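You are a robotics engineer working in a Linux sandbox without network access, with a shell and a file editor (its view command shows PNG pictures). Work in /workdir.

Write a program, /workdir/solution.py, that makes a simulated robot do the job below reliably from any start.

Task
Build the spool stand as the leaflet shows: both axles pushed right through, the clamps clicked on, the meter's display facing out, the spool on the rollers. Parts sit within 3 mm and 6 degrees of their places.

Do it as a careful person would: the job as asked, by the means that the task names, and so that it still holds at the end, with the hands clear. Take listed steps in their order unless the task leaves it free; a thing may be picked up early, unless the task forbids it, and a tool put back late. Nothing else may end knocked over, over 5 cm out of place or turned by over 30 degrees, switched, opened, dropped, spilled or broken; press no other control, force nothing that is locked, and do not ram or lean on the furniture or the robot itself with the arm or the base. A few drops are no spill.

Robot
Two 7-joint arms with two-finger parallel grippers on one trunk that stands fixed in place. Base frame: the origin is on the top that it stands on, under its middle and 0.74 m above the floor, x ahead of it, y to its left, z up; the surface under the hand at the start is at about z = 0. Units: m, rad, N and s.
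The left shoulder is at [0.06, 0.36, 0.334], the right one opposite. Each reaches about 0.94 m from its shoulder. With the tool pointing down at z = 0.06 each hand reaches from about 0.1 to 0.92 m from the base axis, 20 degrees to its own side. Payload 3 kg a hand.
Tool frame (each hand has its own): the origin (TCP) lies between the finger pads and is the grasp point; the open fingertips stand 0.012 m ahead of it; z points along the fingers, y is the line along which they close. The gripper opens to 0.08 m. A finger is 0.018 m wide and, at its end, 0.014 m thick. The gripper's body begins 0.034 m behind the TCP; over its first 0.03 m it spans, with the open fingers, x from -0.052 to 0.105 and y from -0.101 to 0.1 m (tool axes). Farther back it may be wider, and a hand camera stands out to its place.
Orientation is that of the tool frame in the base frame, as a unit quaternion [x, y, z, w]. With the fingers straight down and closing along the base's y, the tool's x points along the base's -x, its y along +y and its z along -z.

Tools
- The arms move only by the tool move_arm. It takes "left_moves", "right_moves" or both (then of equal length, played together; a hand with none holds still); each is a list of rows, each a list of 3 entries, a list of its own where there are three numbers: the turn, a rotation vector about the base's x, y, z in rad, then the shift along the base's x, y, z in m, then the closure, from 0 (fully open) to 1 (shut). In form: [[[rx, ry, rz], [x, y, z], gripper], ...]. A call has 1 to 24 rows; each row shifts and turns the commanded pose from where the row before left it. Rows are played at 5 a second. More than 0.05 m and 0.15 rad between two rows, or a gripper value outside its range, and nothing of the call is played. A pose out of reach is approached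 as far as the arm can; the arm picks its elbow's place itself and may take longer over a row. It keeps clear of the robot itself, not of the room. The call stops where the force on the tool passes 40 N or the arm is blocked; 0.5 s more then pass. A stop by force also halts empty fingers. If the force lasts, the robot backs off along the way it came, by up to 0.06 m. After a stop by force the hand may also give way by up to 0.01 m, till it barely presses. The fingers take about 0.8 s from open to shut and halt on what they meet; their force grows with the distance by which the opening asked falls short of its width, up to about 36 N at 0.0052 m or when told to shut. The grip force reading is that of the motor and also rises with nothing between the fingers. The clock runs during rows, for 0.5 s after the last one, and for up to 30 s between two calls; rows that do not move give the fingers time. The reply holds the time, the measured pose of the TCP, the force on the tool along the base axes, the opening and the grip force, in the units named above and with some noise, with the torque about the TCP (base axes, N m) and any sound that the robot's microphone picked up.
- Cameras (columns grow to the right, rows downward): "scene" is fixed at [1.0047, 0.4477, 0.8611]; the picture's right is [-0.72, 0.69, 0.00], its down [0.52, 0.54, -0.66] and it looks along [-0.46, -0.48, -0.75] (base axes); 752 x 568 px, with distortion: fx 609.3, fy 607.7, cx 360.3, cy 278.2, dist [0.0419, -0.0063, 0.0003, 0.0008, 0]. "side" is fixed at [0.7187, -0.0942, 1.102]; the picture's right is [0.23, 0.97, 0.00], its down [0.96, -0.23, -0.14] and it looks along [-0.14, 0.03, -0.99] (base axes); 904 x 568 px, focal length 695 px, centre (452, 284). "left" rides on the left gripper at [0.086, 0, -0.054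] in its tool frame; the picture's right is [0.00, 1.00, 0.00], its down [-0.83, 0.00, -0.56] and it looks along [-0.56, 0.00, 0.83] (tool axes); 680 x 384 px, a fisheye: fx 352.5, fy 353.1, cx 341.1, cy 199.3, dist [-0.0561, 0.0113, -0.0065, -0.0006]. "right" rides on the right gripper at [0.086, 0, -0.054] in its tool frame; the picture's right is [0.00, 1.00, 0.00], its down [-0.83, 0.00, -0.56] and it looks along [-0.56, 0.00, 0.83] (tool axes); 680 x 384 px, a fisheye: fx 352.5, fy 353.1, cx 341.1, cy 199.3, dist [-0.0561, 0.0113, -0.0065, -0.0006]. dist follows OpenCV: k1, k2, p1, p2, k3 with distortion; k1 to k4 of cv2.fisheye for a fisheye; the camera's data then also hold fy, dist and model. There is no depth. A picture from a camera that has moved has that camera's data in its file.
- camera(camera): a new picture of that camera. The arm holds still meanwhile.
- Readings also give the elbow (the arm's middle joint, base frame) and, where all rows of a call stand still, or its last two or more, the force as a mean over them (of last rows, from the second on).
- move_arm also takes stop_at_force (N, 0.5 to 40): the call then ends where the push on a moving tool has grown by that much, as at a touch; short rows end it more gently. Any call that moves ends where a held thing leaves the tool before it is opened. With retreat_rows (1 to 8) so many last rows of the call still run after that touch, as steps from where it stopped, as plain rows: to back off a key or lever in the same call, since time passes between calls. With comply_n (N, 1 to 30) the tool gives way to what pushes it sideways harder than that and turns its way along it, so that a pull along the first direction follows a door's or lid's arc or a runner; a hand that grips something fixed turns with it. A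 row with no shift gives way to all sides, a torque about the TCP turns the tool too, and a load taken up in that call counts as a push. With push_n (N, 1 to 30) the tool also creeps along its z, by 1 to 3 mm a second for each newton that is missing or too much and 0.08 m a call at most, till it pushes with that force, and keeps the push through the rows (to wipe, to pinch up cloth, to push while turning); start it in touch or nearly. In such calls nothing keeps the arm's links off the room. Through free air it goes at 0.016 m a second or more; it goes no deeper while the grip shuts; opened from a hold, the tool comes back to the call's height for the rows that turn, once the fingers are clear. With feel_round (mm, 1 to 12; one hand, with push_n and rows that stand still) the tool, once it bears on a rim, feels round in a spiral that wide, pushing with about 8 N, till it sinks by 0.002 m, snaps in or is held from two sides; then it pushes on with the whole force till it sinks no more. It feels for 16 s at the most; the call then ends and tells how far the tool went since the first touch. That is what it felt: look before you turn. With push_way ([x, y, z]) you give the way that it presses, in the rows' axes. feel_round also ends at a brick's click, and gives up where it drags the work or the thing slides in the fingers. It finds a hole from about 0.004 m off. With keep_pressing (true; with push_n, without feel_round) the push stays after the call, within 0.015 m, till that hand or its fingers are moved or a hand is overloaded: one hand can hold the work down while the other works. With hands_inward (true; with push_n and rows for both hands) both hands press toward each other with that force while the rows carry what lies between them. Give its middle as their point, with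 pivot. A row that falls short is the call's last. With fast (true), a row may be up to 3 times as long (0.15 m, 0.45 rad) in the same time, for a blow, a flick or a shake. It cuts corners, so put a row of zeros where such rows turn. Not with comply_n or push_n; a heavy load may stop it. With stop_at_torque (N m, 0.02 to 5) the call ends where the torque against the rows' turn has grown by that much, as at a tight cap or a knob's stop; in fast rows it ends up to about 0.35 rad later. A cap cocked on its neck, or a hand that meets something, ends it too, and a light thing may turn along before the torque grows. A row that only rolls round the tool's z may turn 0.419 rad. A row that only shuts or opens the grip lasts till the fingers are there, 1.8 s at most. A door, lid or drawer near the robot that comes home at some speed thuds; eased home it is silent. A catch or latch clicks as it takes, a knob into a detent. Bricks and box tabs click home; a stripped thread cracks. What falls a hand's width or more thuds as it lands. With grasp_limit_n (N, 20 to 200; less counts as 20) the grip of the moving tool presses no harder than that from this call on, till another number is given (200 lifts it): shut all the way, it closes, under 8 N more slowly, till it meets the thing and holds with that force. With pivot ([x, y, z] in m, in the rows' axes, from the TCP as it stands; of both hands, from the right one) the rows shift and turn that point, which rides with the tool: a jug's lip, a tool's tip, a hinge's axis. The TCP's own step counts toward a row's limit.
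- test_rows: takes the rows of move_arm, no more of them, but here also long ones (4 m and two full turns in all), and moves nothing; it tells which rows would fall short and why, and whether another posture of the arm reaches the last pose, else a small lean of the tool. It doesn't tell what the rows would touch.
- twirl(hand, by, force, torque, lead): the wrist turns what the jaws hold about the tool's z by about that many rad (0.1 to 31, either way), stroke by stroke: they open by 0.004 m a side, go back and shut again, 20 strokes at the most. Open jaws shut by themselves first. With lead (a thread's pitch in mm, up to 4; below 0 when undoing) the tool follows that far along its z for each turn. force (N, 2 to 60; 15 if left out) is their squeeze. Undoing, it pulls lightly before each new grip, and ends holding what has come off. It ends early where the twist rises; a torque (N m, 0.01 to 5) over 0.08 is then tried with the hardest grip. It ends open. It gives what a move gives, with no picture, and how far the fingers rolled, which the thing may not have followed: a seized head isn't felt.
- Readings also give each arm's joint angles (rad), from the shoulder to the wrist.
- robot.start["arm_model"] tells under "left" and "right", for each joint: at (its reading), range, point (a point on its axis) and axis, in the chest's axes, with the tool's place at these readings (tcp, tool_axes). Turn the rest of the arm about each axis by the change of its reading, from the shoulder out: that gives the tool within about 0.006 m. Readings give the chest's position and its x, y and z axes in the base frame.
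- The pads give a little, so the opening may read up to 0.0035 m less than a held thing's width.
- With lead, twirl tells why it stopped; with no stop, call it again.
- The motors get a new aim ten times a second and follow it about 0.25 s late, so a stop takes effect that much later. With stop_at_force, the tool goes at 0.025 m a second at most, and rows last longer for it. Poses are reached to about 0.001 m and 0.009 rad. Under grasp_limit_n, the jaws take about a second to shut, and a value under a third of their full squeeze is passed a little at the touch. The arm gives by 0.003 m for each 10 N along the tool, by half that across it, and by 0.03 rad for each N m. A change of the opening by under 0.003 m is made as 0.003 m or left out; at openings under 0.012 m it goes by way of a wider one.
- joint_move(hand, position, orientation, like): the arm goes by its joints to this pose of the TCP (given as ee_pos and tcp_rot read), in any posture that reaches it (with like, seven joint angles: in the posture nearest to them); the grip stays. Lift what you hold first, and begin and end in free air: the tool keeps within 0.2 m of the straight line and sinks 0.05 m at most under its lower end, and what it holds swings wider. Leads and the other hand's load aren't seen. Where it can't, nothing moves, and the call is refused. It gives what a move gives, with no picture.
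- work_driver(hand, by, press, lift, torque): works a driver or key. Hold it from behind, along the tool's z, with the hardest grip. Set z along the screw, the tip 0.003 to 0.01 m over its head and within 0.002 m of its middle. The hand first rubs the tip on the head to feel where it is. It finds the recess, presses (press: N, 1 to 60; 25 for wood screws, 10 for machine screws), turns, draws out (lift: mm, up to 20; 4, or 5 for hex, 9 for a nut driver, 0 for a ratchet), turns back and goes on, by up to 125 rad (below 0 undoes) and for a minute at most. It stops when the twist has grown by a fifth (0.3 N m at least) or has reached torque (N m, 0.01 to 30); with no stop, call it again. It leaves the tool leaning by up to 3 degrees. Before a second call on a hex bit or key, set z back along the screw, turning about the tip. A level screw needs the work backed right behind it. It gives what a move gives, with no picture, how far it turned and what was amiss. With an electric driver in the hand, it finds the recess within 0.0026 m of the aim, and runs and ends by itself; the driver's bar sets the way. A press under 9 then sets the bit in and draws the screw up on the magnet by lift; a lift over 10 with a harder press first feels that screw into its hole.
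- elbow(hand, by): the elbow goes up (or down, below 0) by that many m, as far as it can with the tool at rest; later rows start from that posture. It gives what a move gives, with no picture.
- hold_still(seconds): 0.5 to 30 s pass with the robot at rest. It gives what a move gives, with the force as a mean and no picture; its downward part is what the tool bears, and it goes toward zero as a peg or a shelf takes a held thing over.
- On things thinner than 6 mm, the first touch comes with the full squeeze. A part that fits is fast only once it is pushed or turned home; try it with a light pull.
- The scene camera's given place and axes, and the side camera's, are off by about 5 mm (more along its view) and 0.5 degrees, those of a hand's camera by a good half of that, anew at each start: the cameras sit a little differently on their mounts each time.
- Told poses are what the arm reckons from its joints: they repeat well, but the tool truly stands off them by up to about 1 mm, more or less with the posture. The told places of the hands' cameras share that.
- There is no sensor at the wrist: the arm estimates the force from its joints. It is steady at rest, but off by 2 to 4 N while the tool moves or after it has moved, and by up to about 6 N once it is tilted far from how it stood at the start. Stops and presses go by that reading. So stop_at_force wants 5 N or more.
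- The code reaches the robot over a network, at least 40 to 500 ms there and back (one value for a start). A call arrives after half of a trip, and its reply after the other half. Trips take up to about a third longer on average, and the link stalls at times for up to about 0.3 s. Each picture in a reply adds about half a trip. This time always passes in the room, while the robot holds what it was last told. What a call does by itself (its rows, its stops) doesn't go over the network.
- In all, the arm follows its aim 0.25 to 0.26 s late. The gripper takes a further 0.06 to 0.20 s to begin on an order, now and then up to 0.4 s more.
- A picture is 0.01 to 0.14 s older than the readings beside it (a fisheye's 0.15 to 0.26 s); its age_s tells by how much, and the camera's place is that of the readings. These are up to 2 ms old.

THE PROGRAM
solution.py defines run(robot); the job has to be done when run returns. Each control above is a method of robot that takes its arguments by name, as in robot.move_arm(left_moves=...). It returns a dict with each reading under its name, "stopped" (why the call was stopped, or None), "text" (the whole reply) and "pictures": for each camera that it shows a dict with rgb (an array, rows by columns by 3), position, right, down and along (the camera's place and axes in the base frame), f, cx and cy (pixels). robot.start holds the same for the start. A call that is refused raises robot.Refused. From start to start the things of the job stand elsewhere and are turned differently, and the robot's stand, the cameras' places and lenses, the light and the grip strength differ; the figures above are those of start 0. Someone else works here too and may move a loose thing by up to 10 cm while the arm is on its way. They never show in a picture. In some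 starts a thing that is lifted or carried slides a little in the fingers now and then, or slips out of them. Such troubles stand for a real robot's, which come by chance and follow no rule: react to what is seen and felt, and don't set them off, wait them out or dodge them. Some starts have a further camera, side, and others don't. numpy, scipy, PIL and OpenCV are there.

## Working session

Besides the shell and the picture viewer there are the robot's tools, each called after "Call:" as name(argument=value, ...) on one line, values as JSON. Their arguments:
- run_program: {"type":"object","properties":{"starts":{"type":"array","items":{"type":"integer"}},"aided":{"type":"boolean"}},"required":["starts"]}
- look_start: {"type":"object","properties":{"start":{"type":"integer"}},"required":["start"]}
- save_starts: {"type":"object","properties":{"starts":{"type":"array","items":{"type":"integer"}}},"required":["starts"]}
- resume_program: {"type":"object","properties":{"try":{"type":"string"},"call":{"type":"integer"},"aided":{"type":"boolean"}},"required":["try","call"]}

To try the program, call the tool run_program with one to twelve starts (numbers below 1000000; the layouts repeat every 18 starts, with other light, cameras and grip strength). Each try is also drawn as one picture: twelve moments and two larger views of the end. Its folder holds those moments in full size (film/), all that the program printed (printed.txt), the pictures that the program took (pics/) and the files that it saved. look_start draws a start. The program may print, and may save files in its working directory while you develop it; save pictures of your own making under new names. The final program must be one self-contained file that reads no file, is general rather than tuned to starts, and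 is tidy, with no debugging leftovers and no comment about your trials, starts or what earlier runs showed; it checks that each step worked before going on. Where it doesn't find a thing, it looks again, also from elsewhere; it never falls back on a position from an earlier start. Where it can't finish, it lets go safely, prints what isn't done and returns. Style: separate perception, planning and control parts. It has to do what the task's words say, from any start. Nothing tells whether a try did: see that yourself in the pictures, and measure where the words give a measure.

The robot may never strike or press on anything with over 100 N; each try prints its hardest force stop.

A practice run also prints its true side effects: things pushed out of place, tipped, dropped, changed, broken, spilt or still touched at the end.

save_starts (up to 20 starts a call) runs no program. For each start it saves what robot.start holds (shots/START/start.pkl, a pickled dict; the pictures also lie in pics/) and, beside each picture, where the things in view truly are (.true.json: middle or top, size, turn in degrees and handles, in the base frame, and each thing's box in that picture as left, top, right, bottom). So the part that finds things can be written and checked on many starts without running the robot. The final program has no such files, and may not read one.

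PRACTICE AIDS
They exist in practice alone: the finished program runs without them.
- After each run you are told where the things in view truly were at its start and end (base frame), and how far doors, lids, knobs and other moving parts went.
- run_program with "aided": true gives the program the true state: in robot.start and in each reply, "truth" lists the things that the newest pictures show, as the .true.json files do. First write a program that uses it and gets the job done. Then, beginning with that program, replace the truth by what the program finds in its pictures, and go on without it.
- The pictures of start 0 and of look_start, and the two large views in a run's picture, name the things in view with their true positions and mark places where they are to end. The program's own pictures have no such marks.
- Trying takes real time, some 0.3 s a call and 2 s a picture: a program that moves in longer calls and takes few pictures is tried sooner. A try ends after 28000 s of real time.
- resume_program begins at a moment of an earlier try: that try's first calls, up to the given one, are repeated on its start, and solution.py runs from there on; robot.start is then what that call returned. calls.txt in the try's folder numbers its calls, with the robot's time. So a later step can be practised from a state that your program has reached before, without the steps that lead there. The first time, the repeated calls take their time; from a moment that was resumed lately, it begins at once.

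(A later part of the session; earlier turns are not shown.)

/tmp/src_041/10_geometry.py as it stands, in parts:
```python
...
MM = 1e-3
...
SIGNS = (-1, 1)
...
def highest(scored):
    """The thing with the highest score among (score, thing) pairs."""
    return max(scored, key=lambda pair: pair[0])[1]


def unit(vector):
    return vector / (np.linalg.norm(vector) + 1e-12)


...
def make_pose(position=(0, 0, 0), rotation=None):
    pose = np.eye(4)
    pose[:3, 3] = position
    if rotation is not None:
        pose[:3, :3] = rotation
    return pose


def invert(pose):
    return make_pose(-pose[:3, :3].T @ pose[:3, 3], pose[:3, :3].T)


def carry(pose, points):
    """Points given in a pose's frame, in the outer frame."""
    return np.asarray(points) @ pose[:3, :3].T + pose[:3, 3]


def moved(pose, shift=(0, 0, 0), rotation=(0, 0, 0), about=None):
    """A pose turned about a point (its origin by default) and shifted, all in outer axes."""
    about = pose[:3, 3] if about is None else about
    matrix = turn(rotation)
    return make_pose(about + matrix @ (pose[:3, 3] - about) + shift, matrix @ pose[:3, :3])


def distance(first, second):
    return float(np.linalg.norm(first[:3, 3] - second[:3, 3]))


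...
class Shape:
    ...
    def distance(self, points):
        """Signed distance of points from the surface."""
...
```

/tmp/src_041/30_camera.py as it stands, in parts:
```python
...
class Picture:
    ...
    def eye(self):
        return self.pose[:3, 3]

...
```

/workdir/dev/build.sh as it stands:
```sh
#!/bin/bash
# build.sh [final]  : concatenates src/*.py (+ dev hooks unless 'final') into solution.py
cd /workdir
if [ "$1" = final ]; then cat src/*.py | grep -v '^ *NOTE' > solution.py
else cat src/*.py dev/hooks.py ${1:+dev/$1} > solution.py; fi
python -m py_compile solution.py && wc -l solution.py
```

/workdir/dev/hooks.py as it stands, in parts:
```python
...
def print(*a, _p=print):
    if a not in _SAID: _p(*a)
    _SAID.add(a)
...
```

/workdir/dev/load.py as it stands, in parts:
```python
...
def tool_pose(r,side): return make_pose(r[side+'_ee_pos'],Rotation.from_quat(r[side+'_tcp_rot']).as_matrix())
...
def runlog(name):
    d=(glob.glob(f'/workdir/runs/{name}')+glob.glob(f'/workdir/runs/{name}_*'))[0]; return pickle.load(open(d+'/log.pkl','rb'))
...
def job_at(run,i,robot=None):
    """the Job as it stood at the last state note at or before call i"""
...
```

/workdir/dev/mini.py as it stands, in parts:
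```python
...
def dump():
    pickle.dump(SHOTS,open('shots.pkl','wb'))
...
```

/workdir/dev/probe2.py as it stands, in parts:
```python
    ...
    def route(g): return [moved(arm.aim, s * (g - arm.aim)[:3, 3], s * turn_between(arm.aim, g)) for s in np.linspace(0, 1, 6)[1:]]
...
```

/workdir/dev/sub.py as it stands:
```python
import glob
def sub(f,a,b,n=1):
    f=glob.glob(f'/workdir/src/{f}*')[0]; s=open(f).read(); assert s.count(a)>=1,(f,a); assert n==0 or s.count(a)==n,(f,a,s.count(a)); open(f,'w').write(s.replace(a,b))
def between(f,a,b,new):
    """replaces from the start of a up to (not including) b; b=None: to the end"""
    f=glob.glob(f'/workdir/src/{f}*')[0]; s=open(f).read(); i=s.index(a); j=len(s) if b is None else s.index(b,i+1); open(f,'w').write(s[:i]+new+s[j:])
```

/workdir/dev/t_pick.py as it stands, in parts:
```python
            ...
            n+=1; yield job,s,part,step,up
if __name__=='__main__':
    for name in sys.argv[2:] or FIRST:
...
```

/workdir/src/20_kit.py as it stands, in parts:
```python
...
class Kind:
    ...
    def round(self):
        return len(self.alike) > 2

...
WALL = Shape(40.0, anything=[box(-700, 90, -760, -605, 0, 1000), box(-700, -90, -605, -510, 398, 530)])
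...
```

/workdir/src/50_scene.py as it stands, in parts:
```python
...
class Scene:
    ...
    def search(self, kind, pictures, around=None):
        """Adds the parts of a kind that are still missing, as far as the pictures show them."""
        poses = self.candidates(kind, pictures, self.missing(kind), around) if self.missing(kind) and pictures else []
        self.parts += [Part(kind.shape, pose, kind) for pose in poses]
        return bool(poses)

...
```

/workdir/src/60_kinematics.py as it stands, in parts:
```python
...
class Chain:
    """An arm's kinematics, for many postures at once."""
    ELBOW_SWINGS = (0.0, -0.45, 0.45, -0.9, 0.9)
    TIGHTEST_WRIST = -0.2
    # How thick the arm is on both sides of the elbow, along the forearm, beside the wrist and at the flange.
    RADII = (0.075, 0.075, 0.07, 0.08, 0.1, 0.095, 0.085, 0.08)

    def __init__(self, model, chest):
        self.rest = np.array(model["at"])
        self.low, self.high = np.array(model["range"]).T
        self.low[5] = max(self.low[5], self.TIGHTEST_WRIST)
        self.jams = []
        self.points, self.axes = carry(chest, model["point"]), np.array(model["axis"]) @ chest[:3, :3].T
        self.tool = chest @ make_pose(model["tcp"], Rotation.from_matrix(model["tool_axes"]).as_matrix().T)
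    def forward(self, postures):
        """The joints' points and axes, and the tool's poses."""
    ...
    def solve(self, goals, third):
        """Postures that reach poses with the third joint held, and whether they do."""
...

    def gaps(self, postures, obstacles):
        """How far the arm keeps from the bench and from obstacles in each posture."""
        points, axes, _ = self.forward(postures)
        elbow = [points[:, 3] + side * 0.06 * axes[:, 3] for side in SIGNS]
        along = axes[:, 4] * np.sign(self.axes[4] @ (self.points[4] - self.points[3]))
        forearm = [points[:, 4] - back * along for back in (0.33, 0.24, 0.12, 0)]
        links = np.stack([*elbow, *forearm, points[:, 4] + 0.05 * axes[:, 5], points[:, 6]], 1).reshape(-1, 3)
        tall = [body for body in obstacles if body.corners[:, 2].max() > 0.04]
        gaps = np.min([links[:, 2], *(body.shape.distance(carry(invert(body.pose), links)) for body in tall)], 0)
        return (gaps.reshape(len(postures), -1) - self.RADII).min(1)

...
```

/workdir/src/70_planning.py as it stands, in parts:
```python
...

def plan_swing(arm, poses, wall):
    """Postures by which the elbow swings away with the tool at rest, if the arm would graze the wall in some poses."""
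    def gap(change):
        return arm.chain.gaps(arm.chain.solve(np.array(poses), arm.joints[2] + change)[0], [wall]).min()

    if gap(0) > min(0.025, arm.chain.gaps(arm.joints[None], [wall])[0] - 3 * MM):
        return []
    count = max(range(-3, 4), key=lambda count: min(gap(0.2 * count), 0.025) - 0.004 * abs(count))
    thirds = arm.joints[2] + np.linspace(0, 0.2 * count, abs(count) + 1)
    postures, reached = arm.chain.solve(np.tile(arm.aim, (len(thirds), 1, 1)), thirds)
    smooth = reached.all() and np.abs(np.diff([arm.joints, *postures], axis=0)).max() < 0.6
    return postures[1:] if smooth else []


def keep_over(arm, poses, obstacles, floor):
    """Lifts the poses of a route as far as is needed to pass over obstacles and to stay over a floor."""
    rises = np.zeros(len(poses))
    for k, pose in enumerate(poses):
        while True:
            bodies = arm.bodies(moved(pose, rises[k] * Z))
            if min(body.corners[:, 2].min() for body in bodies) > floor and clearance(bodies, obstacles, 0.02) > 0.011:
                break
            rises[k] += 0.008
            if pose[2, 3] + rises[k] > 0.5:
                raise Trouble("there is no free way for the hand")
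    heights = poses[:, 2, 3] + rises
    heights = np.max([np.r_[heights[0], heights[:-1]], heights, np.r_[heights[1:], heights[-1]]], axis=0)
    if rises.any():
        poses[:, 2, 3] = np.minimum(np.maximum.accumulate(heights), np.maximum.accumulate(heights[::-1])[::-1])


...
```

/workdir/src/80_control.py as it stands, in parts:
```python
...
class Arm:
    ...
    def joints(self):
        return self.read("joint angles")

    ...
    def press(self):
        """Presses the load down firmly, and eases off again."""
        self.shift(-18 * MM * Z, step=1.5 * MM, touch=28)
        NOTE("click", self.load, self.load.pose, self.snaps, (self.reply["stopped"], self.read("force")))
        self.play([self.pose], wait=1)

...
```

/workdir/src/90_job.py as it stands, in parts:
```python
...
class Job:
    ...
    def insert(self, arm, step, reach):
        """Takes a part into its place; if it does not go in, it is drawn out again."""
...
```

View /tmp/s.png

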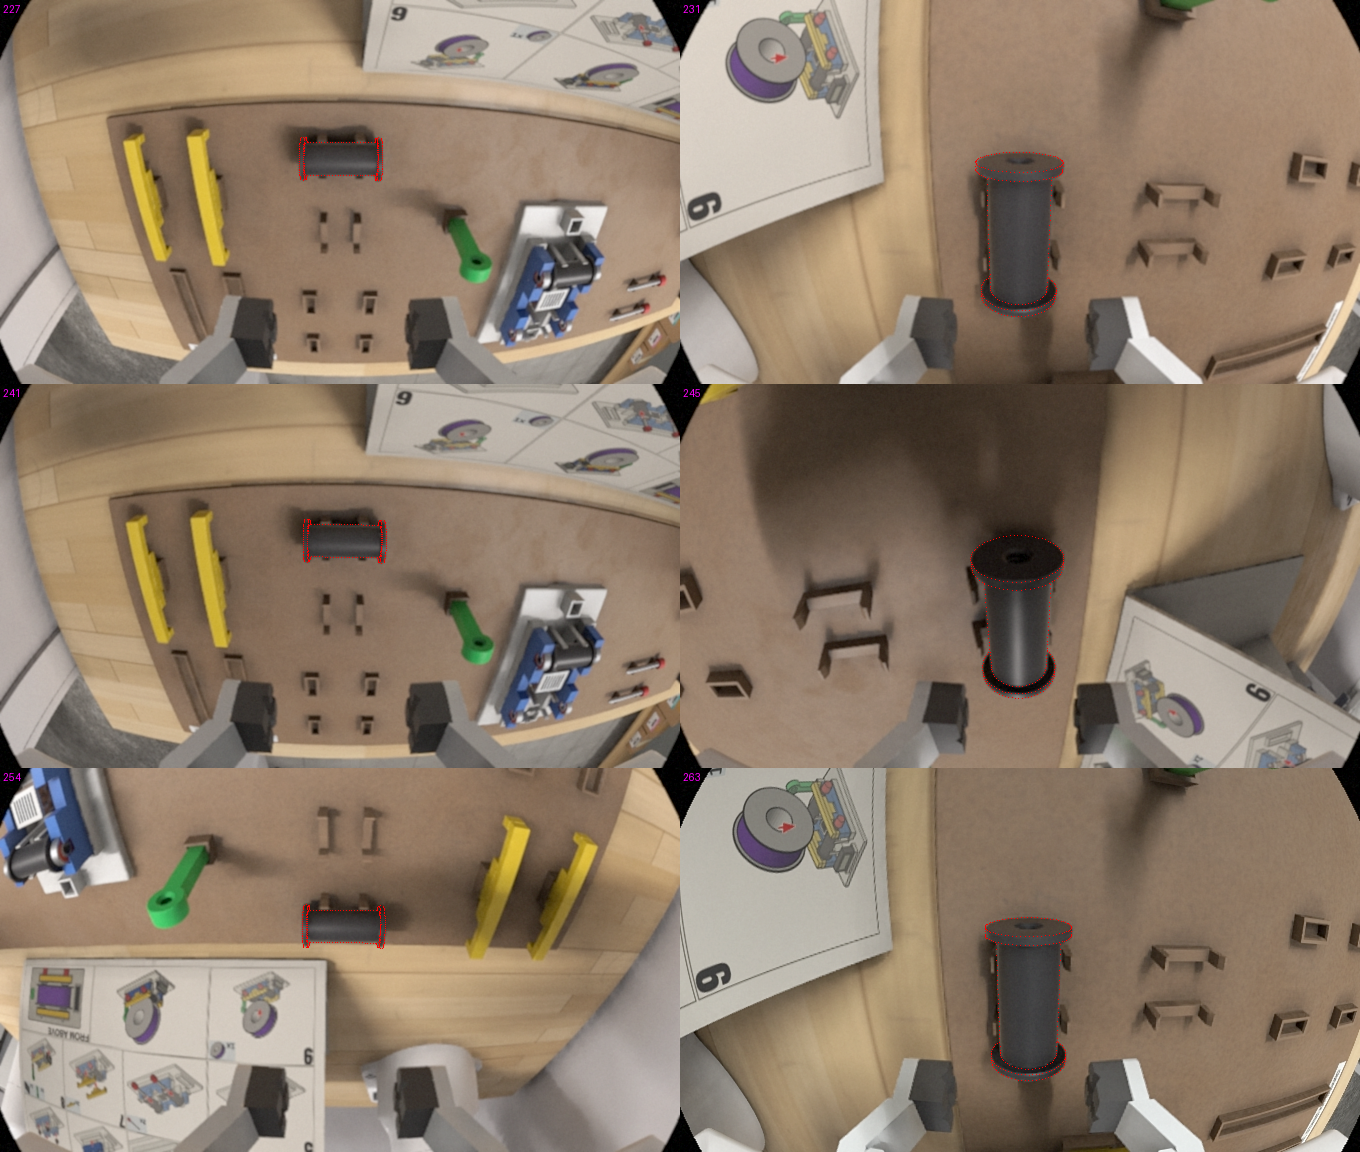

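```bash
cd /workdir; export OMP_NUM_THREADS=1; cat > /tmp/b1.py <<'E'
import sys,re,os; sys.path.insert(0,'/workdir/dev')
from load import *
data=[]
for d in sorted(glob.glob('/workdir/runs/03[3-9]*')+glob.glob('/workdir/runs/04*')):
    if not os.path.exists(d+'/log.pkl'): continue
    name=d.split('/')[-1]; log,notes=runlog(name); prev=0; ev=[]
    if 'arm_model' not in log[0][2]: continue
    last=log[0][2]
    for i,(m,k,r) in enumerate(log):
        if (x:=re.search(r'hardest press[^:]*: (\d+)',r['text'])) and int(x.group(1))>prev: prev=int(x.group(1)); ev.append((i,prev))
        if m=='move_arm' and len(k)==1:
            side=list(k)[0][:-6]; rows=k[side+'_moves']
            if len(rows)>=5 and 'out of reach' not in r['text']:
                data.append(dict(run=name,i=i,side=side,q0=last[side+'_joint angles'],q1=r[side+'_joint angles'],p0=tool_pose(last,side),p1=tool_pose(r,side),rows=[(x[0],x[1]) for x in rows],stopped=r['stopped']))
        if 'right_joint angles' in r and m not in('test_rows','camera'): last=r
    print(name[:3]+name[9:],len(log),ev or '',end='; ')
S=log[0][2]
pickle.dump((data,{k:S[k] for k in('arm_model','chest position','chest axes')}),open('/tmp/moves.pkl','wb')); print(len(data))
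E
python /tmp/b1.py
```

```text
03360 661 ; 03361 525 ; 03362 503 ; 03363 461 ; 03364 576 ; 03365 455 ; 03366 464 ; 03367 486 ; 03368 455 ; 03369 462 ; 03370 595 ; 03371 707 ; 03472 437 ; 03473 460 ; 03474 461 ; 03475 466 ; 03476 435 ; 03477 485 ; 03480 430 ; 03482 508 ; 03483 551 ; 03487 479 ; 03488 710 ; 03489 3 ; 035101 43 ; 035106 39 ; 03589 39 ; 03590 39 ; 03591 39 ; 03593 39 ; 03595 71 ; 03596 40 ; 03687 476 ; 03688 734 ; 037101 709 ; 037106 676 ; 03780 535 ; 03782 786 ; 03783 749 ; 03787 541 ; 03789 741 ; 03790 302 ; 03791 620 ; 03793 821 ; 03795 935 ; 03796 692 ; 03887 629 ; 03890 637 ; 039106 1090 ; 03936 701 ; 03937 745 ; 03938 1322 ; 03939 702 ; 03940 803 ; 03942 925 ; 03945 1490 [(274, 34), (284, 37), (301, 39), (340, 45), (398, 47)]; 03948 1124 ; 03949 962 ; 03980 1221 ; 03983 810 ; 04236 824 ; 04237 989 ; 04238 1184 ; 04240 661 ; 04242 847 ; 04245 599 ; 04249 446 [(161, 37)]; 04283 859 ; 045208 491 ; 045209 464 ; 045210 513 [(223, 40)]; 045211 676 ; 04538 467 ; 04549 545 ; 10105
```

```bash
cd /workdir; export OMP_NUM_THREADS=1; cat > /tmp/b2.py <<'E'
import sys; sys.path.insert(0,'/workdir/dev')
from load import *
from scipy.optimize import least_squares
data,S=pickle.load(open('/tmp/moves.pkl','rb'))
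chest=make_pose(S["chest position"], Rotation.from_matrix(S["chest axes"]).as_matrix().T)
chains={s:Chain(S['arm_model'][s],chest) for s in('left','right')}
def prep(side,n,seed=0):
    D=[d for d in data if d['side']==side and not d['stopped'] and np.abs(np.subtract(d['q1'],d['q0'])).max()>0.4 and d['run'][:3] in('033','034','037','038','039','042','045')]
    rng=np.random.default_rng(seed); D=[D[i] for i in rng.permutation(len(D))[:n]]
    c=chains[side]; q0=np.array([d['q0'] for d in D]); q1=np.array([d['q1'] for d in D]); P=[]; act=[]
    f0=c.forward(q0)[2]
    for d,p in zip(D,f0):
        ps=[]
        for r,s in d['rows']: p=moved(p,np.array(s),np.array(r)); ps.append(p)
        act.append([1]*len(ps)+[0]*(24-len(ps))); P.append(ps+[ps[-1]]*(24-len(ps)))
    return D,q0,q1,np.array(P),np.array(act)
def sim(c,q0,P,act,w=np.ones(7),pull=None,its=1,lam=1e-3):
    q=q0.copy()
    for k in range(24):
        for _ in range(its):
            pts,ax,p=c.forward(q); g=P[:,k]
            e=np.hstack([g[:,:3,3]-p[:,:3,3],Rotation.from_matrix(g[:,:3,:3]@p[:,:3,:3].transpose(0,2,1)).as_rotvec()])
            J=np.dstack([np.cross(ax,p[:,None,:3,3]-pts),ax]).transpose(0,2,1)
            JW=J*w; Ji=JW.transpose(0,2,1)@np.linalg.inv(JW@J.transpose(0,2,1)+lam*np.eye(6))
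            dq=(Ji@e[...,None])[...,0]
            if pull is not None:
                z=pull(q)*act[:,k,None]; dq+=z-(Ji@(J@z[...,None]))[...,0]
            q=q+dq
    return q
def stats(t,e): e=np.abs(e); print(t,'med %.3f p90 %.3f p99 %.3f'%tuple(np.percentile(e,[50,90,99])))
if __name__=='__main__':
    D,q0,q1,P,act=prep('right',600); c=chains['right']; print(len(D),c.rest)
    stats('const',q1[:,2]-q0[:,2]); stats('zero',q1[:,2])
    t=time.time(); q=sim(c,q0,P,act); print(time.time()-t); stats('minnorm',q1[:,2]-q[:,2])
    def model(x):
        w=np.exp(np.r_[0,x[:6]]); g=x[6:13]; b=x[13:20]
        def pull(q): return -(g*q-b)*0.02+0.02*x[20]*(np.exp(-(q-c.low)/x[21])-np.exp(-(c.high-q)/x[21]))
        return sim(c,q0,P,act,w,pull)
    x0=np.r_[np.zeros(20),0.5,0.3]
    r=least_squares(lambda x:np.r_[(model(x)-q1)[:,2],0.02*(x-x0)],x0,loss='soft_l1',f_scale=0.05,max_nfev=14,diff_step=None)
    x=r.x; print('w',np.exp(x[:6]),'g',x[6:13],'b',x[13:20],x[20:]); stats('fit',(model(x)-q1)[:,2])
E
time python /tmp/b2.py
```

```text
600 [-0.12 -0.22  0.01  2.32  0.    1.04 -0.11]
const med 0.146 p90 0.378 p99 0.528
zero med 0.190 p90 0.487 p99 0.749
0.05475187301635742
minnorm med 0.012 p90 0.037 p99 0.074/tmp/b2.py:37: RuntimeWarning: overflow encountered in exp
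  def pull(q): return -(g*q-b)*0.02+0.02*x[20]*(np.exp(-(q-c.low)/x[21])-np.exp(-(c.high-q)/x[21]))
/tmp/b2.py:27: RuntimeWarning: invalid value encountered in matmul
  z=pull(q)*act[:,k,None]; dq+=z-(Ji@(J@z[...,None]))[...,0]
numpy/linalg/_linalg.py:2431: RuntimeWarning: invalid value encountered in det
  r = _umath_linalg.det(a, signature=signature)
Traceback (most recent call last):
  File "/tmp/b2.py", line 40, in <module>
    r=least_squares(lambda x:np.r_[(model(x)-q1)[:,2],0.02*(x-x0)],x0,loss='soft_l1',f_scale=0.05,max_nfev=14,diff_step=None)
  File "/tmp/b2.py", line 40, in <lambda>
    r=least_squares(lambda x:np.r_[(model(x)-q1)[:,2],0.02*(x-x0)],x0,loss='soft_l1',f_scale=0.05,max_nfev=14,diff_step=None)
                                    ~~~~~^^^
  File "/tmp/b2.py", line 38, in model
    return sim(c,q0,P,act,w,pull)
  File "/tmp/b2.py", line 22, in sim
    e=np.hstack([g[:,:3,3]-p[:,:3,3],Rotation.from_matrix(g[:,:3,:3]@p[:,:3,:3].transpose(0,2,1)).as_rotvec()])
                                     ~~~~~~~~~~~~~~~~~~~~^^^^^^^^^^^^^^^^^^^^^^^^^^^^^^^^^^^^^^^^
  File "scipy/spatial/transform/_rotation.pyx", line 1159, in scipy.spatial.transform._rotation.Rotation.from_matrix
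numpy.linalg.LinAlgError: SVD did not converge

real	0m5.222s
user	0m5.071s
sys	0m0.104s
```

```bash
cd /workdir; export OMP_NUM_THREADS=1; grep -n "def turn_between" -A4 src/10*; grep -n "def unit" -A3 src/10*;  cat > /tmp/b3.py <<'E'
import sys; sys.path.insert(0,'/workdir/dev'); sys.path.insert(0,'/tmp')
from b2 import *
import os
c=chains['right']; boards={}
if os.path.exists('/tmp/boards.pkl'): boards=pickle.load(open('/tmp/boards.pkl','rb'))
for run in sorted({d['run'] for d in data}-set(boards)):
    st=[n[5] for n in runlog(run)[1] if n[1]=='state']; boards[run]=st[0]['board'] if st else None
pickle.dump(boards,open('/tmp/boards.pkl','wb'))
D=[d for d in data if d['side']=='right' and boards[d['run']] is not None and d['i']>3]
q=np.array([d['q1'] for d in D]); pts,axes,_=c.forward(q); blk=np.array(['blocked' in (d['stopped'] or '') for d in D])
print(c.points)
for f in (0.3,0.45,0.6,0.75,0.9):
    p=pts[:,1]+f*(pts[:,3]-pts[:,1]); g=np.array([WALL.distance(carry(invert(boards[d['run']]),x[None]))[0] for d,x in zip(D,p)])
    k=np.argsort(g)[:6]; print(f,[(D[j]['run'][:3]+D[j]['run'][9:],D[j]['i'],round(1000*g[j]),'B'*int(blk[j])) for j in k])
E
python /tmp/b3.py
```

```text
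44:def turn_between(start, end):
45-    """The rotation vector, in outer axes, that takes the axes of one pose to those of another."""
46-    return Rotation.from_matrix(end[:3, :3] @ start[:3, :3].T).as_rotvec()
47-
48-
35:def unit(vector):
36-    return vector / (np.linalg.norm(vector) + 1e-12)
37-
38-
[[ 0.06 -0.36  0.33]
 [ 0.06 -0.36  0.33]
 [-0.01 -0.35  0.64]
 [ 0.07 -0.36  0.66]
 [ 0.44 -0.4   0.54]
 [ 0.44 -0.4   0.54]
 [ 0.53 -0.41  0.43]]
0.3 [('03940', 452, 123, ''), ('045210', 223, 124, 'B'), ('03945', 921, 127, ''), ('04237', 259, 127, ''), ('03945', 959, 130, ''), ('03793', 251, 131, '')]
0.45 [('03940', 452, 105, ''), ('045210', 223, 106, 'B'), ('03945', 921, 110, ''), ('04237', 259, 111, ''), ('03945', 959, 114, ''), ('03791', 46, 116, '')]
0.6 [('03940', 452, 86, ''), ('045210', 223, 88, 'B'), ('03945', 921, 93, ''), ('04237', 259, 95, ''), ('03945', 959, 99, ''), ('03791', 46, 100, '')]
0.75 [('03940', 452, 73, ''), ('045210', 223, 77, 'B'), ('03945', 921, 82, ''), ('04237', 259, 85, ''), ('03945', 959, 89, ''), ('03791', 46, 91, '')]
0.9 [('03940', 452, 87, ''), ('045210', 223, 93, 'B'), ('03945', 921, 95, ''), ('04238', 996, 97, ''), ('04237', 259, 101, ''), ('03945', 959, 101, '')]
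```

```bash
cd /workdir; export OMP_NUM_THREADS=1; cp -r src /tmp/src_045; cat > /tmp/e3.py <<'E'
import sys; sys.path.insert(0,'/workdir/dev')
from sub import *
sub('60','''    # How thick the arm is on both sides of the elbow, along the forearm, beside the wrist and at the flange.
    RADII = (0.075, 0.075, 0.07,''','''    # The radii of the upper arm, of both sides of the elbow, along the forearm, beside the wrist and at the flange.
    RADII = (0.078, 0.075, 0.075, 0.07,''')
sub('60','''        elbow = [points[:, 3] + side * 0.06 * axes[:, 3] for side in SIGNS]
''','''        upper = [0.25 * points[:, 1] + 0.75 * points[:, 3], *(points[:, 3] + s * 0.06 * axes[:, 3] for s in SIGNS)]
''')
sub('60','''np.stack([*elbow, *forearm''','''np.stack([*upper, *forearm''')
sub('60','''    def gaps(self, postures, obstacles):''','''    def follow(self, postures, goal):
        """The postures after a step to a pose near by, which the arm makes with the least turn of its joints."""
        for _ in range(2):
            points, axes, poses = self.forward(postures)
            turned = Rotation.from_matrix(goal[:3, :3] @ poses[:, :3, :3].transpose(0, 2, 1)).as_rotvec()
            miss = np.hstack([goal[:3, 3] - poses[:, :3, 3], turned])
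            slopes = np.dstack([np.cross(axes, poses[:, None, :3, 3] - points), axes])
            step = np.linalg.solve(slopes @ slopes.transpose(0, 2, 1) + 1e-3 * np.eye(7), slopes @ miss[..., None])
            postures = np.clip(postures + step[..., 0], self.low, self.high)
        return postures

    def swings(self, posture, sign):
        """Postures, step by step from a given one, by which the elbow swings to one side with the tool at rest."""
        pose, way = self.forward(posture[None])[2][0], sign * np.array([-1, 0, 1, 0, 0, 0, 0])
        way = self.follow(posture[None] + 0.05 * way, pose)[0] - posture
        for _ in range(6):
            before, posture = posture, self.follow(posture[None] + 0.3 * unit(way), pose)[0]
            way = posture - before
            if np.minimum(posture - self.low, self.high - posture).min() < 0.05:
                return
            yield posture

    def gaps(self, postures, obstacles):''')
between('70','def plan_swing','def keep_over','''def plan_swing(arm, poses, wall):
    """Postures by which the elbow swings away with the tool at rest, if the arm would graze the wall on a route."""
    def gaps(starts):
        tracks = np.array(list(itertools.accumulate(poses, arm.chain.follow, initial=np.array(starts))))
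        return arm.chain.gaps(tracks.reshape(-1, 7), [wall]).reshape(len(tracks), -1)

    unswung = gaps([arm.joints])
    if unswung.min() > min(0.025, unswung[0, 0] - 3 * MM):
        return []
    sides = [[arm.joints, *arm.chain.swings(arm.joints, sign)] for sign in SIGNS]
    return highest((min(gap, 0.025) - 0.003 * count, side[1:count + 1])
                   for side in sides for count, gap in enumerate(gaps(side).min(0)))


''')
E
python /tmp/e3.py; grep -n "def highest" -A4 src/*.py; cat > /tmp/a4.py <<'E'
import sys; sys.path.insert(0,'/workdir/dev')
from load import *
for name in sys.argv[1:]:
    name=name.split('/')[-1]; log,notes=runlog(name)
    job,_=job_at(name,len(log)); wall=job.scene.wall; last=log[0][2]; out=[]; n=0; T=0; dev=0
    for i,(m,k,r) in enumerate(log):
        if 'right_joint angles' in r and m not in('test_rows','camera'): last=r
        if m=='test_rows':
            side='left' if 'left_moves' in k else 'right'; a=job.arms[side=='right']; a.reply=last; a.aim=a.pose; poses=[a.aim]
            for rot,sh,_ in k[side+'_moves']: poses.append(moved(poses[-1],np.array(sh),np.array(rot)))
            t=time.time(); sw=plan_swing(a,poses,wall); T+=time.time()-t; n+=1
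            g=lambda q:a.chain.gaps(np.array(list(itertools.accumulate(poses,a.chain.follow,initial=q[None])))[:,0],[wall]).min()
            nxt=[c for c in log[i+1:i+7]]; nxt=nxt[:next((j for j,c in enumerate(nxt) if c[0]=='test_rows'),9)]
            blk=any('blocked' in (c[2].get('stopped') or '') for c in nxt)
            if len(sw):
                qs=np.array([a.joints,*sw]); f=a.chain.forward(np.r_[qs,(qs[1:]+qs[:-1])/2])[2]; dev=max(dev,np.linalg.norm(f[:,:3,3]-f[0,:3,3],axis=1).max())
            if len(sw) or blk or g(a.joints)<0.0: out.append('%d%s%s n%d g %.0f>%.0f'%(i,side[0],' BLK' if blk else '',len(sw),1000*g(a.joints),1000*g(sw[-1] if len(sw) else a.joints)))
    print(name,n,'%.1fs dev %.1f'%(T,1000*dev),' | '.join(out))
E
python /tmp/a4.py runs/045* runs/042_start{38,49} runs/039_start{36,45,48} runs/037_start87 runs/033_start70| cut -c1-900
```

```text
src/10_geometry.py:30:def highest(scored):
src/10_geometry.py-31-    """The thing with the highest score among (score, thing) pairs."""
src/10_geometry.py-32-    return max(scored, key=lambda pair: pair[0])[1]
src/10_geometry.py-33-
src/10_geometry.py-34-
045_start208 82 0.8s dev 1.6 336r n1 g 20>26 | 458r n2 g -175>61
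045_start209 67 0.5s dev 0.0 
045_start210 86 0.7s dev 2.3 1r n0 g -31>-31 | 222r BLK n4 g -39>112 | 250r n1 g 19>26
045_start211 130 1.3s dev 1.7 279r n1 g 17>24 | 354r n1 g 21>28 | 367r n1 g 21>27 | 433r n1 g 20>27 | 520r n1 g 21>28
045_start38 68 0.6s dev 0.8 1r n0 g -31>-31 | 238r n1 g 13>29 | 389r n1 g 21>27
045_start49 84 0.7s dev 1.6 359r n2 g 15>28 | 469r n1 g 20>26
042_start38 238 2.1s dev 2.1 1r n0 g -30>-30 | 212r BLK n3 g -42>26 | 219r n3 g -11>22 | 227r n0 g -2>-2 | 638r n1 g 18>65 | 715r n1 g 12>37 | 732r n1 g 12>33 | 818r n1 g 17>31 | 974r n1 g 20>27 | 994r n1 g -0>39
042_start49 135 1.2s dev 0.4 156r BLK n3 g -27>41 | 162r n0 g -17>-17 | 166r n3 g -2>32
039_start36 96 1.0s dev 1.8 71r n1 g 19>25 | 118r n1 g 21>26 | 178r n3 g 15>67 | 513r n1 g 8>35 | 527r n0 g -11>-11 | 666r n0 g -11>-11
039_start45 337 3.3s dev 1.9 46r n2 g 8>24 | 263r n1 g 13>34 | 266r BLK n3 g -33>28 | 273r BLK n6 g -45>18 | 276r n0 g -5>-5 | 279r BLK n3 g -19>28 | 285r n0 g -0>-0 | 288r BLK n3 g -16>29 | 294r n0 g -2>-2 | 297r BLK n6 g -35>19 | 302r n0 g -16>-16 | 306r BLK n6 g -35>16 | 312r n0 g -13>-13 | 316r BLK n6 g -33>17 | 321r n0 g -8>-8 | 325r BLK n6 g -33>17 | 331r n0 g -7>-7 | 335r BLK n6 g -32>18 | 341r n0 g -12>-12 | 376r n1 g 6>24 | 397r BLK n3 g -27>30 | 505r n4 g -25>34 | 514r n0 g -21>-21 | 533r n0 g -24>-24 | 920r n2 g -34>24 | 924r n0 g -31>-31 | 958r n1 g -11>35 | 1014r n2 g 7>24 | 1243r n1 g 16>23
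039_start48 237 2.4s dev 1.7 45r n2 g 6>24 | 213r n1 g 17>33 | 226r n1 g 8>29 | 349r n2 g -10>42 | 359r BLK n3 g -50>42 | 362r n2 g -16>41 | 692r n1 g 4>22 | 788r n2 g 14>27 | 800r n1 g 22>27 | 843r n2 g 10>26 | 909r n1 g 16>24
037_start87 107 1.0s dev 1.8 455r n1 g -93>88 | 502r BLK n2 g -122>93 | 506r n0 g -6>-6 | 521r n1 g 5>93
033_start70 97 0.9s dev 1.7 469r n4 g -9>7 | 476r BLK n0 g -11>-11
```

```bash
cd /workdir; python - <<'E'
import sys; sys.path.insert(0,'/workdir/dev')
from sub import *
sub('70','if unswung.min() > min(0.025,','if unswung.min() > min(0.016,')
E
dev/build.sh chaos.py; awk 'length>120' src/*.py | grep -v NOTE
```

```text
2554 solution.py
```

Call:
run_program(starts=[210,37,45,48,87,49])

```text
start 210: the program ran to its end; ended at 1480 s after 842 calls; force stops 0; side effects: none; picture: runs/046_start210/film.png
truly, at the start (base frame, m): side cheek middle [0.55, -0.405, 0.027], turned 90.0 degrees; side cheek middle [0.55, -0.343, 0.027], turned 90.0 degrees; red bearing middle [0.589, -0.265, 0.019], turned 0.0 degrees; red bearing middle [0.589, -0.205, 0.019], turned 0.0 degrees; red bearing middle [0.519, -0.265, 0.019], turned 0.0 degrees; red bearing middle [0.519, -0.205, 0.019], turned 0.0 degrees; flanged roller middle [0.429, -0.235, 0.026], turned 0.0 degrees; knobbed axle middle [0.595, 0.221, 0.021], turned 0.0 degrees; flanged roller middle [0.359, -0.235, 0.026], turned 0.0 degrees; knobbed axle middle [0.535, 0.221, 0.021], turned 0.0 degrees; desiccant cartridge middle [0.57, -0.135, 0.022], turned 90.0 degrees; humidity meter middle [0.527, 0.487, 0.016], turned -168.0 degrees; filament guide middle [0.42, -0.135, 0.048], turned 90.0 degrees; sample spool middle [0.41, 0.32, 0.08], turned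 -149.0 degrees; bearing clamp middle [0.395, -0.405, 0.022], turned 90.0 degrees; bearing clamp middle [0.395, -0.343, 0.022], turned 90.0 degrees
truly, at the end (base frame, m): side cheek middle [0.5, -0.045, 0.036], turned 91.0 degrees; side cheek middle [0.5, 0.027, 0.036], turned 91.0 degrees; red bearing middle [0.541, -0.045, 0.052], turned 0.0 degrees; red bearing middle [0.54, 0.028, 0.052], turned 0.0 degrees; red bearing middle [0.46, -0.046, 0.052], turned 1.0 degrees; red bearing middle [0.46, 0.027, 0.052], turned 0.0 degrees; flanged roller middle [0.46, -0.009, 0.051], turned 0.0 degrees; knobbed axle middle [0.541, -0.005, 0.051], turned 0.0 degrees; flanged roller middle [0.541, -0.008, 0.051], turned -180.0 degrees; knobbed axle middle [0.46, -0.005, 0.051], turned 0.0 degrees; desiccant cartridge middle [0.5, -0.009, 0.032], turned 91.0 degrees; humidity meter middle [0.583, -0.008, 0.034], turned 91.0 degrees; filament guide middle [0.415, -0.01, 0.058], turned 91.0 degrees; sample spool middle [0.5, -0.008, 0.122], turned -180.0 degrees; bearing clamp middle [0.5, -0.045, 0.058], turned 91.0 degrees; bearing clamp middle [0.5, 0.027, 0.058], turned 91.0 degrees
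roller: the roller did not go in
clamp: the clamp has slid in the hand
spool: the spool has slid in the hand
calls 842 pics 149 cpu 287

start 37: the program ran to its end; ended at 1552 s after 775 calls; force stops 0; side effects: none; picture: runs/046_start37/film.png
truly, at the start (base frame, m): side cheek middle [0.55, -0.405, 0.027], turned 90.0 degrees; side cheek middle [0.55, -0.343, 0.027], turned 90.0 degrees; red bearing middle [0.589, -0.265, 0.019], turned 0.0 degrees; red bearing middle [0.589, -0.205, 0.019], turned 0.0 degrees; red bearing middle [0.519, -0.265, 0.019], turned 0.0 degrees; red bearing middle [0.519, -0.205, 0.019], turned 0.0 degrees; flanged roller middle [0.429, -0.235, 0.026], turned 0.0 degrees; knobbed axle middle [0.594, 0.222, 0.021], turned 0.0 degrees; flanged roller middle [0.359, -0.235, 0.026], turned 0.0 degrees; knobbed axle middle [0.534, 0.222, 0.021], turned 0.0 degrees; desiccant cartridge middle [0.57, -0.135, 0.022], turned 90.0 degrees; humidity meter middle [0.638, 0.439, 0.022], turned 65.0 degrees; filament guide middle [0.42, -0.135, 0.048], turned 90.0 degrees; sample spool middle [0.41, 0.32, 0.08], turned -137.0 degrees; bearing clamp middle [0.395, -0.405, 0.022], turned 90.0 degrees; bearing clamp middle [0.395, -0.343, 0.022], turned 90.0 degrees
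truly, at the end (base frame, m): side cheek middle [0.499, -0.046, 0.036], turned 90.0 degrees; side cheek middle [0.5, 0.026, 0.036], turned -90.0 degrees; red bearing middle [0.539, -0.046, 0.052], turned 0.0 degrees; red bearing middle [0.54, 0.026, 0.052], turned -1.0 degrees; red bearing middle [0.458, -0.046, 0.052], turned 0.0 degrees; red bearing middle [0.459, 0.026, 0.052], turned -1.0 degrees; flanged roller middle [0.459, -0.009, 0.051], turned 0.0 degrees; knobbed axle middle [0.54, -0.007, 0.051], turned -1.0 degrees; flanged roller middle [0.54, -0.01, 0.051], turned -1.0 degrees; knobbed axle middle [0.459, -0.006, 0.051], turned -1.0 degrees; desiccant cartridge middle [0.5, -0.01, 0.032], turned 90.0 degrees; humidity meter middle [0.582, -0.01, 0.034], turned 90.0 degrees; filament guide middle [0.414, -0.01, 0.058], turned 90.0 degrees; sample spool middle [0.499, -0.009, 0.122], turned 0.0 degrees; bearing clamp middle [0.499, -0.046, 0.058], turned 90.0 degrees; bearing clamp middle [0.5, 0.026, 0.058], turned 90.0 degrees
meter: the meter is not where it was
meter: the meter did not go in
calls 775 pics 149 cpu 276

start 45: the program ran to its end; ended at 1550 s after 776 calls; force stops 0; side effects: none; picture: runs/046_start45/film.png
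truly, at the start (base frame, m): side cheek middle [0.55, -0.405, 0.027], turned 90.0 degrees; side cheek middle [0.623, -0.258, 0.027], turned -3.0 degrees; red bearing middle [0.589, -0.265, 0.019], turned 0.0 degrees; red bearing middle [0.589, -0.205, 0.019], turned 0.0 degrees; red bearing middle [0.519, -0.265, 0.019], turned 0.0 degrees; red bearing middle [0.519, -0.205, 0.019], turned 0.0 degrees; flanged roller middle [0.429, -0.235, 0.026], turned 0.0 degrees; knobbed axle middle [0.594, 0.222, 0.021], turned 0.0 degrees; flanged roller middle [0.359, -0.235, 0.026], turned 0.0 degrees; knobbed axle middle [0.534, 0.222, 0.021], turned 0.0 degrees; desiccant cartridge middle [0.57, -0.135, 0.022], turned 90.0 degrees; humidity meter middle [0.602, 0.425, 0.024], turned 68.0 degrees; filament guide middle [0.42, -0.135, 0.048], turned 90.0 degrees; sample spool middle [0.41, 0.32, 0.08], turned -134.0 degrees; bearing clamp middle [0.395, -0.405, 0.022], turned 90.0 degrees; bearing clamp middle [0.395, -0.343, 0.022], turned 90.0 degrees
truly, at the end (base frame, m): side cheek middle [0.5, -0.046, 0.037], turned 90.0 degrees; side cheek middle [0.5, 0.026, 0.037], turned -90.0 degrees; red bearing middle [0.54, -0.046, 0.052], turned 0.0 degrees; red bearing middle [0.54, 0.026, 0.052], turned 0.0 degrees; red bearing middle [0.46, -0.046, 0.052], turned 0.0 degrees; red bearing middle [0.46, 0.026, 0.052], turned 0.0 degrees; flanged roller middle [0.459, -0.009, 0.051], turned 0.0 degrees; knobbed axle middle [0.595, 0.221, 0.021], turned 0.0 degrees; flanged roller middle [0.48, -0.085, 0.034], turned 39.0 degrees; knobbed axle middle [0.535, 0.221, 0.021], turned 0.0 degrees; desiccant cartridge middle [0.5, -0.01, 0.032], turned 90.0 degrees; humidity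 meter middle [0.602, 0.425, 0.024], turned 68.0 degrees; filament guide middle [0.42, -0.135, 0.048], turned 90.0 degrees; sample spool middle [0.41, 0.32, 0.08], turned -96.0 degrees; bearing clamp middle [0.395, -0.405, 0.022], turned 90.0 degrees; bearing clamp middle [0.395, -0.343, 0.022], turned 90.0 degrees
cartridge: the cartridge did not go in
roller: the roller is not where it was
roller: no roller is to be seen
Traceback (most recent call last):
  File "solution.py", line 2481, in run
    try: _run(_Rec(robot))
         ~~~~^^^^^^^^^^^^^
  File "solution.py", line 2454, in run
    job.build()
    ~~~~~~~~~^^
  File "solution.py", line 2437, in build
    self.carry_out(step)
    ~~~~~~~~~~~~~~^^^^^^
  File "solution.py", line 2539, in _co
    _carry_out(job, step)
    ~~~~~~~~~~^^^^^^^^^^^
  File "solution.py", line 2419, in carry_out
    self.advance(step)
    ~~~~~~~~~~~~^^^^^^
  File "solution.py", line 2498, in _w
    if len(_LOG) - _BEGAN.setdefault(step, len(_LOG)) > 420: raise Exception("dev: too many calls in step %d" % STEPS.index(step))
                                                             ^^^^^^^^^^^^^^^^^^^^^^^^^^^^^^^^^^^^^^^^^^^^^^^^^^^^^^^^^^^^^^^^^^^^^
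Exception: dev: too many calls in step 8

calls 776 pics 161 cpu 351

start 48: the program ran to its end; ended at 2652 s after 1395 calls; force stops 0; side effects: none; picture: runs/046_start48/film.png
truly, at the start (base frame, m): side cheek middle [0.55, -0.405, 0.027], turned 90.0 degrees; side cheek middle [0.55, -0.343, 0.027], turned 90.0 degrees; red bearing middle [0.589, -0.265, 0.019], turned 0.0 degrees; red bearing middle [0.589, -0.205, 0.019], turned 0.0 degrees; red bearing middle [0.519, -0.265, 0.019], turned 0.0 degrees; red bearing middle [0.519, -0.205, 0.019], turned 0.0 degrees; flanged roller middle [0.429, -0.235, 0.026], turned 0.0 degrees; knobbed axle middle [0.594, 0.222, 0.021], turned 0.0 degrees; flanged roller middle [0.359, -0.235, 0.026], turned 0.0 degrees; knobbed axle middle [0.534, 0.222, 0.021], turned 0.0 degrees; desiccant cartridge middle [0.57, -0.135, 0.022], turned 90.0 degrees; humidity meter middle [0.527, 0.487, 0.016], turned -168.0 degrees; filament guide middle [0.42, -0.135, 0.048], turned 90.0 degrees; sample spool middle [0.41, 0.32, 0.08], turned -149.0 degrees; bearing clamp middle [0.395, -0.405, 0.022], turned 90.0 degrees; bearing clamp middle [0.395, -0.343, 0.022], turned 90.0 degrees
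truly, at the end (base frame, m): side cheek middle [0.499, -0.046, 0.036], turned 90.0 degrees; side cheek middle [0.5, 0.026, 0.036], turned 90.0 degrees; red bearing middle [0.54, -0.046, 0.052], turned 0.0 degrees; red bearing middle [0.54, 0.026, 0.052], turned 0.0 degrees; red bearing middle [0.459, -0.046, 0.052], turned 0.0 degrees; red bearing middle [0.459, 0.026, 0.052], turned 0.0 degrees; flanged roller middle [0.459, -0.01, 0.051], turned 0.0 degrees; knobbed axle middle [0.54, -0.003, 0.051], turned 180.0 degrees; flanged roller middle [0.54, -0.011, 0.051], turned 0.0 degrees; knobbed axle middle [0.459, -0.003, 0.051], turned -1.0 degrees; desiccant cartridge middle [0.5, -0.01, 0.032], turned 90.0 degrees; humidity meter middle [0.583, -0.01, 0.034], turned 90.0 degrees; filament guide middle [0.415, -0.01, 0.058], turned 90.0 degrees; sample spool middle [0.5, -0.009, 0.122], turned 180.0 degrees; bearing clamp middle [0.499, -0.046, 0.058], turned 90.0 degrees; bearing clamp middle [0.5, 0.026, 0.058], turned 90.0 degrees
clamp: there is no way to get at the clamp
meter: the meter is not where it was
meter: the meter has slid in the hand
spool: the spool has slid in the hand
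spool: the spool did not go in
spool: the spool is not where it was
calls 1395 pics 246 cpu 581

start 87: the program ran to its end; ended at 2993 s after 1340 calls; force stops 0; side effects: none; picture: runs/046_start87/film.png
truly, at the start (base frame, m): side cheek middle [0.55, -0.455, 0.027], turned 90.0 degrees; side cheek middle [0.55, -0.393, 0.027], turned 90.0 degrees; red bearing middle [0.589, -0.315, 0.019], turned 0.0 degrees; red bearing middle [0.589, -0.255, 0.019], turned 0.0 degrees; red bearing middle [0.519, -0.315, 0.019], turned 0.0 degrees; red bearing middle [0.519, -0.255, 0.019], turned 0.0 degrees; flanged roller middle [0.429, -0.285, 0.026], turned 0.0 degrees; knobbed axle middle [0.594, 0.172, 0.021], turned 0.0 degrees; flanged roller middle [0.359, -0.285, 0.026], turned 0.0 degrees; knobbed axle middle [0.534, 0.172, 0.021], turned 0.0 degrees; desiccant cartridge middle [0.57, -0.185, 0.022], turned 90.0 degrees; humidity meter middle [0.579, 0.346, 0.024], turned 37.0 degrees; filament guide middle [0.42, -0.185, 0.048], turned 90.0 degrees; sample spool middle [0.41, 0.27, 0.08], turned -142.0 degrees; bearing clamp middle [0.395, -0.455, 0.022], turned 90.0 degrees; bearing clamp middle [0.395, -0.393, 0.022], turned 90.0 degrees
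truly, at the end (base frame, m): side cheek middle [0.5, -0.096, 0.036], turned 90.0 degrees; side cheek middle [0.501, -0.024, 0.036], turned 90.0 degrees; red bearing middle [0.541, -0.096, 0.052], turned -1.0 degrees; red bearing middle [0.541, -0.024, 0.052], turned 0.0 degrees; red bearing middle [0.46, -0.096, 0.052], turned 0.0 degrees; red bearing middle [0.46, -0.024, 0.052], turned 0.0 degrees; flanged roller middle [0.46, -0.06, 0.051], turned 0.0 degrees; knobbed axle middle [0.541, -0.056, 0.051], turned 180.0 degrees; flanged roller middle [0.541, -0.06, 0.051], turned 180.0 degrees; knobbed axle middle [0.46, -0.056, 0.051], turned 0.0 degrees; desiccant cartridge middle [0.5, -0.06, 0.032], turned 90.0 degrees; humidity meter middle [0.583, -0.06, 0.034], turned 90.0 degrees; filament guide middle [0.415, -0.06, 0.058], turned 89.0 degrees; sample spool middle [0.5, -0.06, 0.122], turned -1.0 degrees; bearing clamp middle [0.5, -0.096, 0.058], turned 90.0 degrees; bearing clamp middle [0.501, -0.024, 0.058], turned -90.0 degrees
cartridge: the cartridge is not where it was
axle: the axle is not where it was
clamp: the guide has moved
clamp: the clamp did not go in
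clamp: the right hand missed the clamp
clamp: the clamp is not where it was
clamp: the right arm was stopped in row 14 (right hand): the arm was blocked (forearm on something outside); the commanded pose is now the measured one
clamp: the clamp has slid in the hand
clamp: the right arm would fall short
clamp: the right arm was stopped in row 2 (right hand): the arm was blocked (upper arm on something outside); the commanded pose is now the measured one
clamp: the right arm was stopped in row 3 (right hand): the arm was blocked; the commanded pose is now the measured one
clamp: the right arm was stopped in row 22 (right hand): the arm was blocked (forearm on something outside); the commanded pose is now the measured one
calls 1340 pics 238 cpu 616

start 49: the program ran to its end; ended at 3017 s after 1478 calls; force stops 0; side effects: stand spool on the floor; picture: runs/046_start49/film.png
truly, at the start (base frame, m): side cheek middle [0.55, -0.405, 0.027], turned 90.0 degrees; side cheek middle [0.55, -0.343, 0.027], turned 90.0 degrees; red bearing middle [0.589, -0.265, 0.019], turned 0.0 degrees; red bearing middle [0.589, -0.205, 0.019], turned 0.0 degrees; red bearing middle [0.519, -0.265, 0.019], turned 0.0 degrees; red bearing middle [0.519, -0.205, 0.019], turned 0.0 degrees; flanged roller middle [0.429, -0.235, 0.026], turned 0.0 degrees; knobbed axle middle [0.595, 0.221, 0.021], turned 0.0 degrees; flanged roller middle [0.359, -0.235, 0.026], turned 0.0 degrees; knobbed axle middle [0.535, 0.221, 0.021], turned 0.0 degrees; desiccant cartridge middle [0.57, -0.135, 0.022], turned 90.0 degrees; humidity meter middle [0.604, 0.371, 0.024], turned 31.0 degrees; filament guide middle [0.42, -0.135, 0.048], turned 90.0 degrees; sample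 spool middle [0.41, 0.32, 0.08], turned -141.0 degrees; bearing clamp middle [0.395, -0.405, 0.022], turned 90.0 degrees; bearing clamp middle [0.395, -0.343, 0.022], turned 90.0 degrees
truly, at the end (base frame, m): side cheek middle [0.5, -0.046, 0.037], turned 90.0 degrees; side cheek middle [0.5, 0.026, 0.037], turned 90.0 degrees; red bearing middle [0.54, -0.046, 0.052], turned 0.0 degrees; red bearing middle [0.541, 0.026, 0.052], turned 0.0 degrees; red bearing middle [0.46, -0.046, 0.052], turned 0.0 degrees; red bearing middle [0.461, 0.026, 0.052], turned 0.0 degrees; flanged roller middle [0.46, -0.01, 0.051], turned -1.0 degrees; knobbed axle middle [0.54, -0.004, 0.051], turned -1.0 degrees; flanged roller middle [0.54, -0.01, 0.051], turned -1.0 degrees; knobbed axle middle [0.46, -0.005, 0.051], turned -1.0 degrees; desiccant cartridge middle [0.5, -0.01, 0.032], turned 90.0 degrees; humidity meter middle [0.583, -0.01, 0.034], turned 90.0 degrees; filament guide middle [0.415, -0.01, 0.058], turned 90.0 degrees; sample spool middle [0.876, 1.559, -0.67], turned -82.0 degrees; bearing clamp middle [0.5, -0.046, 0.058], turned -90.0 degrees; bearing clamp middle [0.5, 0.026, 0.058], turned -90.0 degrees
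roller: the right hand missed the roller
clamp: the right hand missed the clamp
clamp: the clamp has slid in the hand
clamp: the clamp did not go in
spool: no spool is to be seen
Traceback (most recent call last):
  File "solution.py", line 2481, in run
    try: _run(_Rec(robot))
         ~~~~^^^^^^^^^^^^^
  File "solution.py", line 2454, in run
    job.build()
    ~~~~~~~~~^^
  File "solution.py", line 2437, in build
    self.carry_out(step)
    ~~~~~~~~~~~~~~^^^^^^
  File "solution.py", line 2539, in _co
    _carry_out(job, step)
    ~~~~~~~~~~^^^^^^^^^^^
  File "solution.py", line 2419, in carry_out
    self.advance(step)
    ~~~~~~~~~~~~^^^^^^
  File "solution.py", line 2498, in _w
    if len(_LOG) - _BEGAN.setdefault(step, len(_LOG)) > 420: raise Exception("dev: too many calls in step %d" % STEPS.index(step))
                                                             ^^^^^^^^^^^^^^^^^^^^^^^^^^^^^^^^^^^^^^^^^^^^^^^^^^^^^^^^^^^^^^^^^^^^^
Exception: dev: too many calls in step 15

calls 1478 pics 292 cpu 515
```

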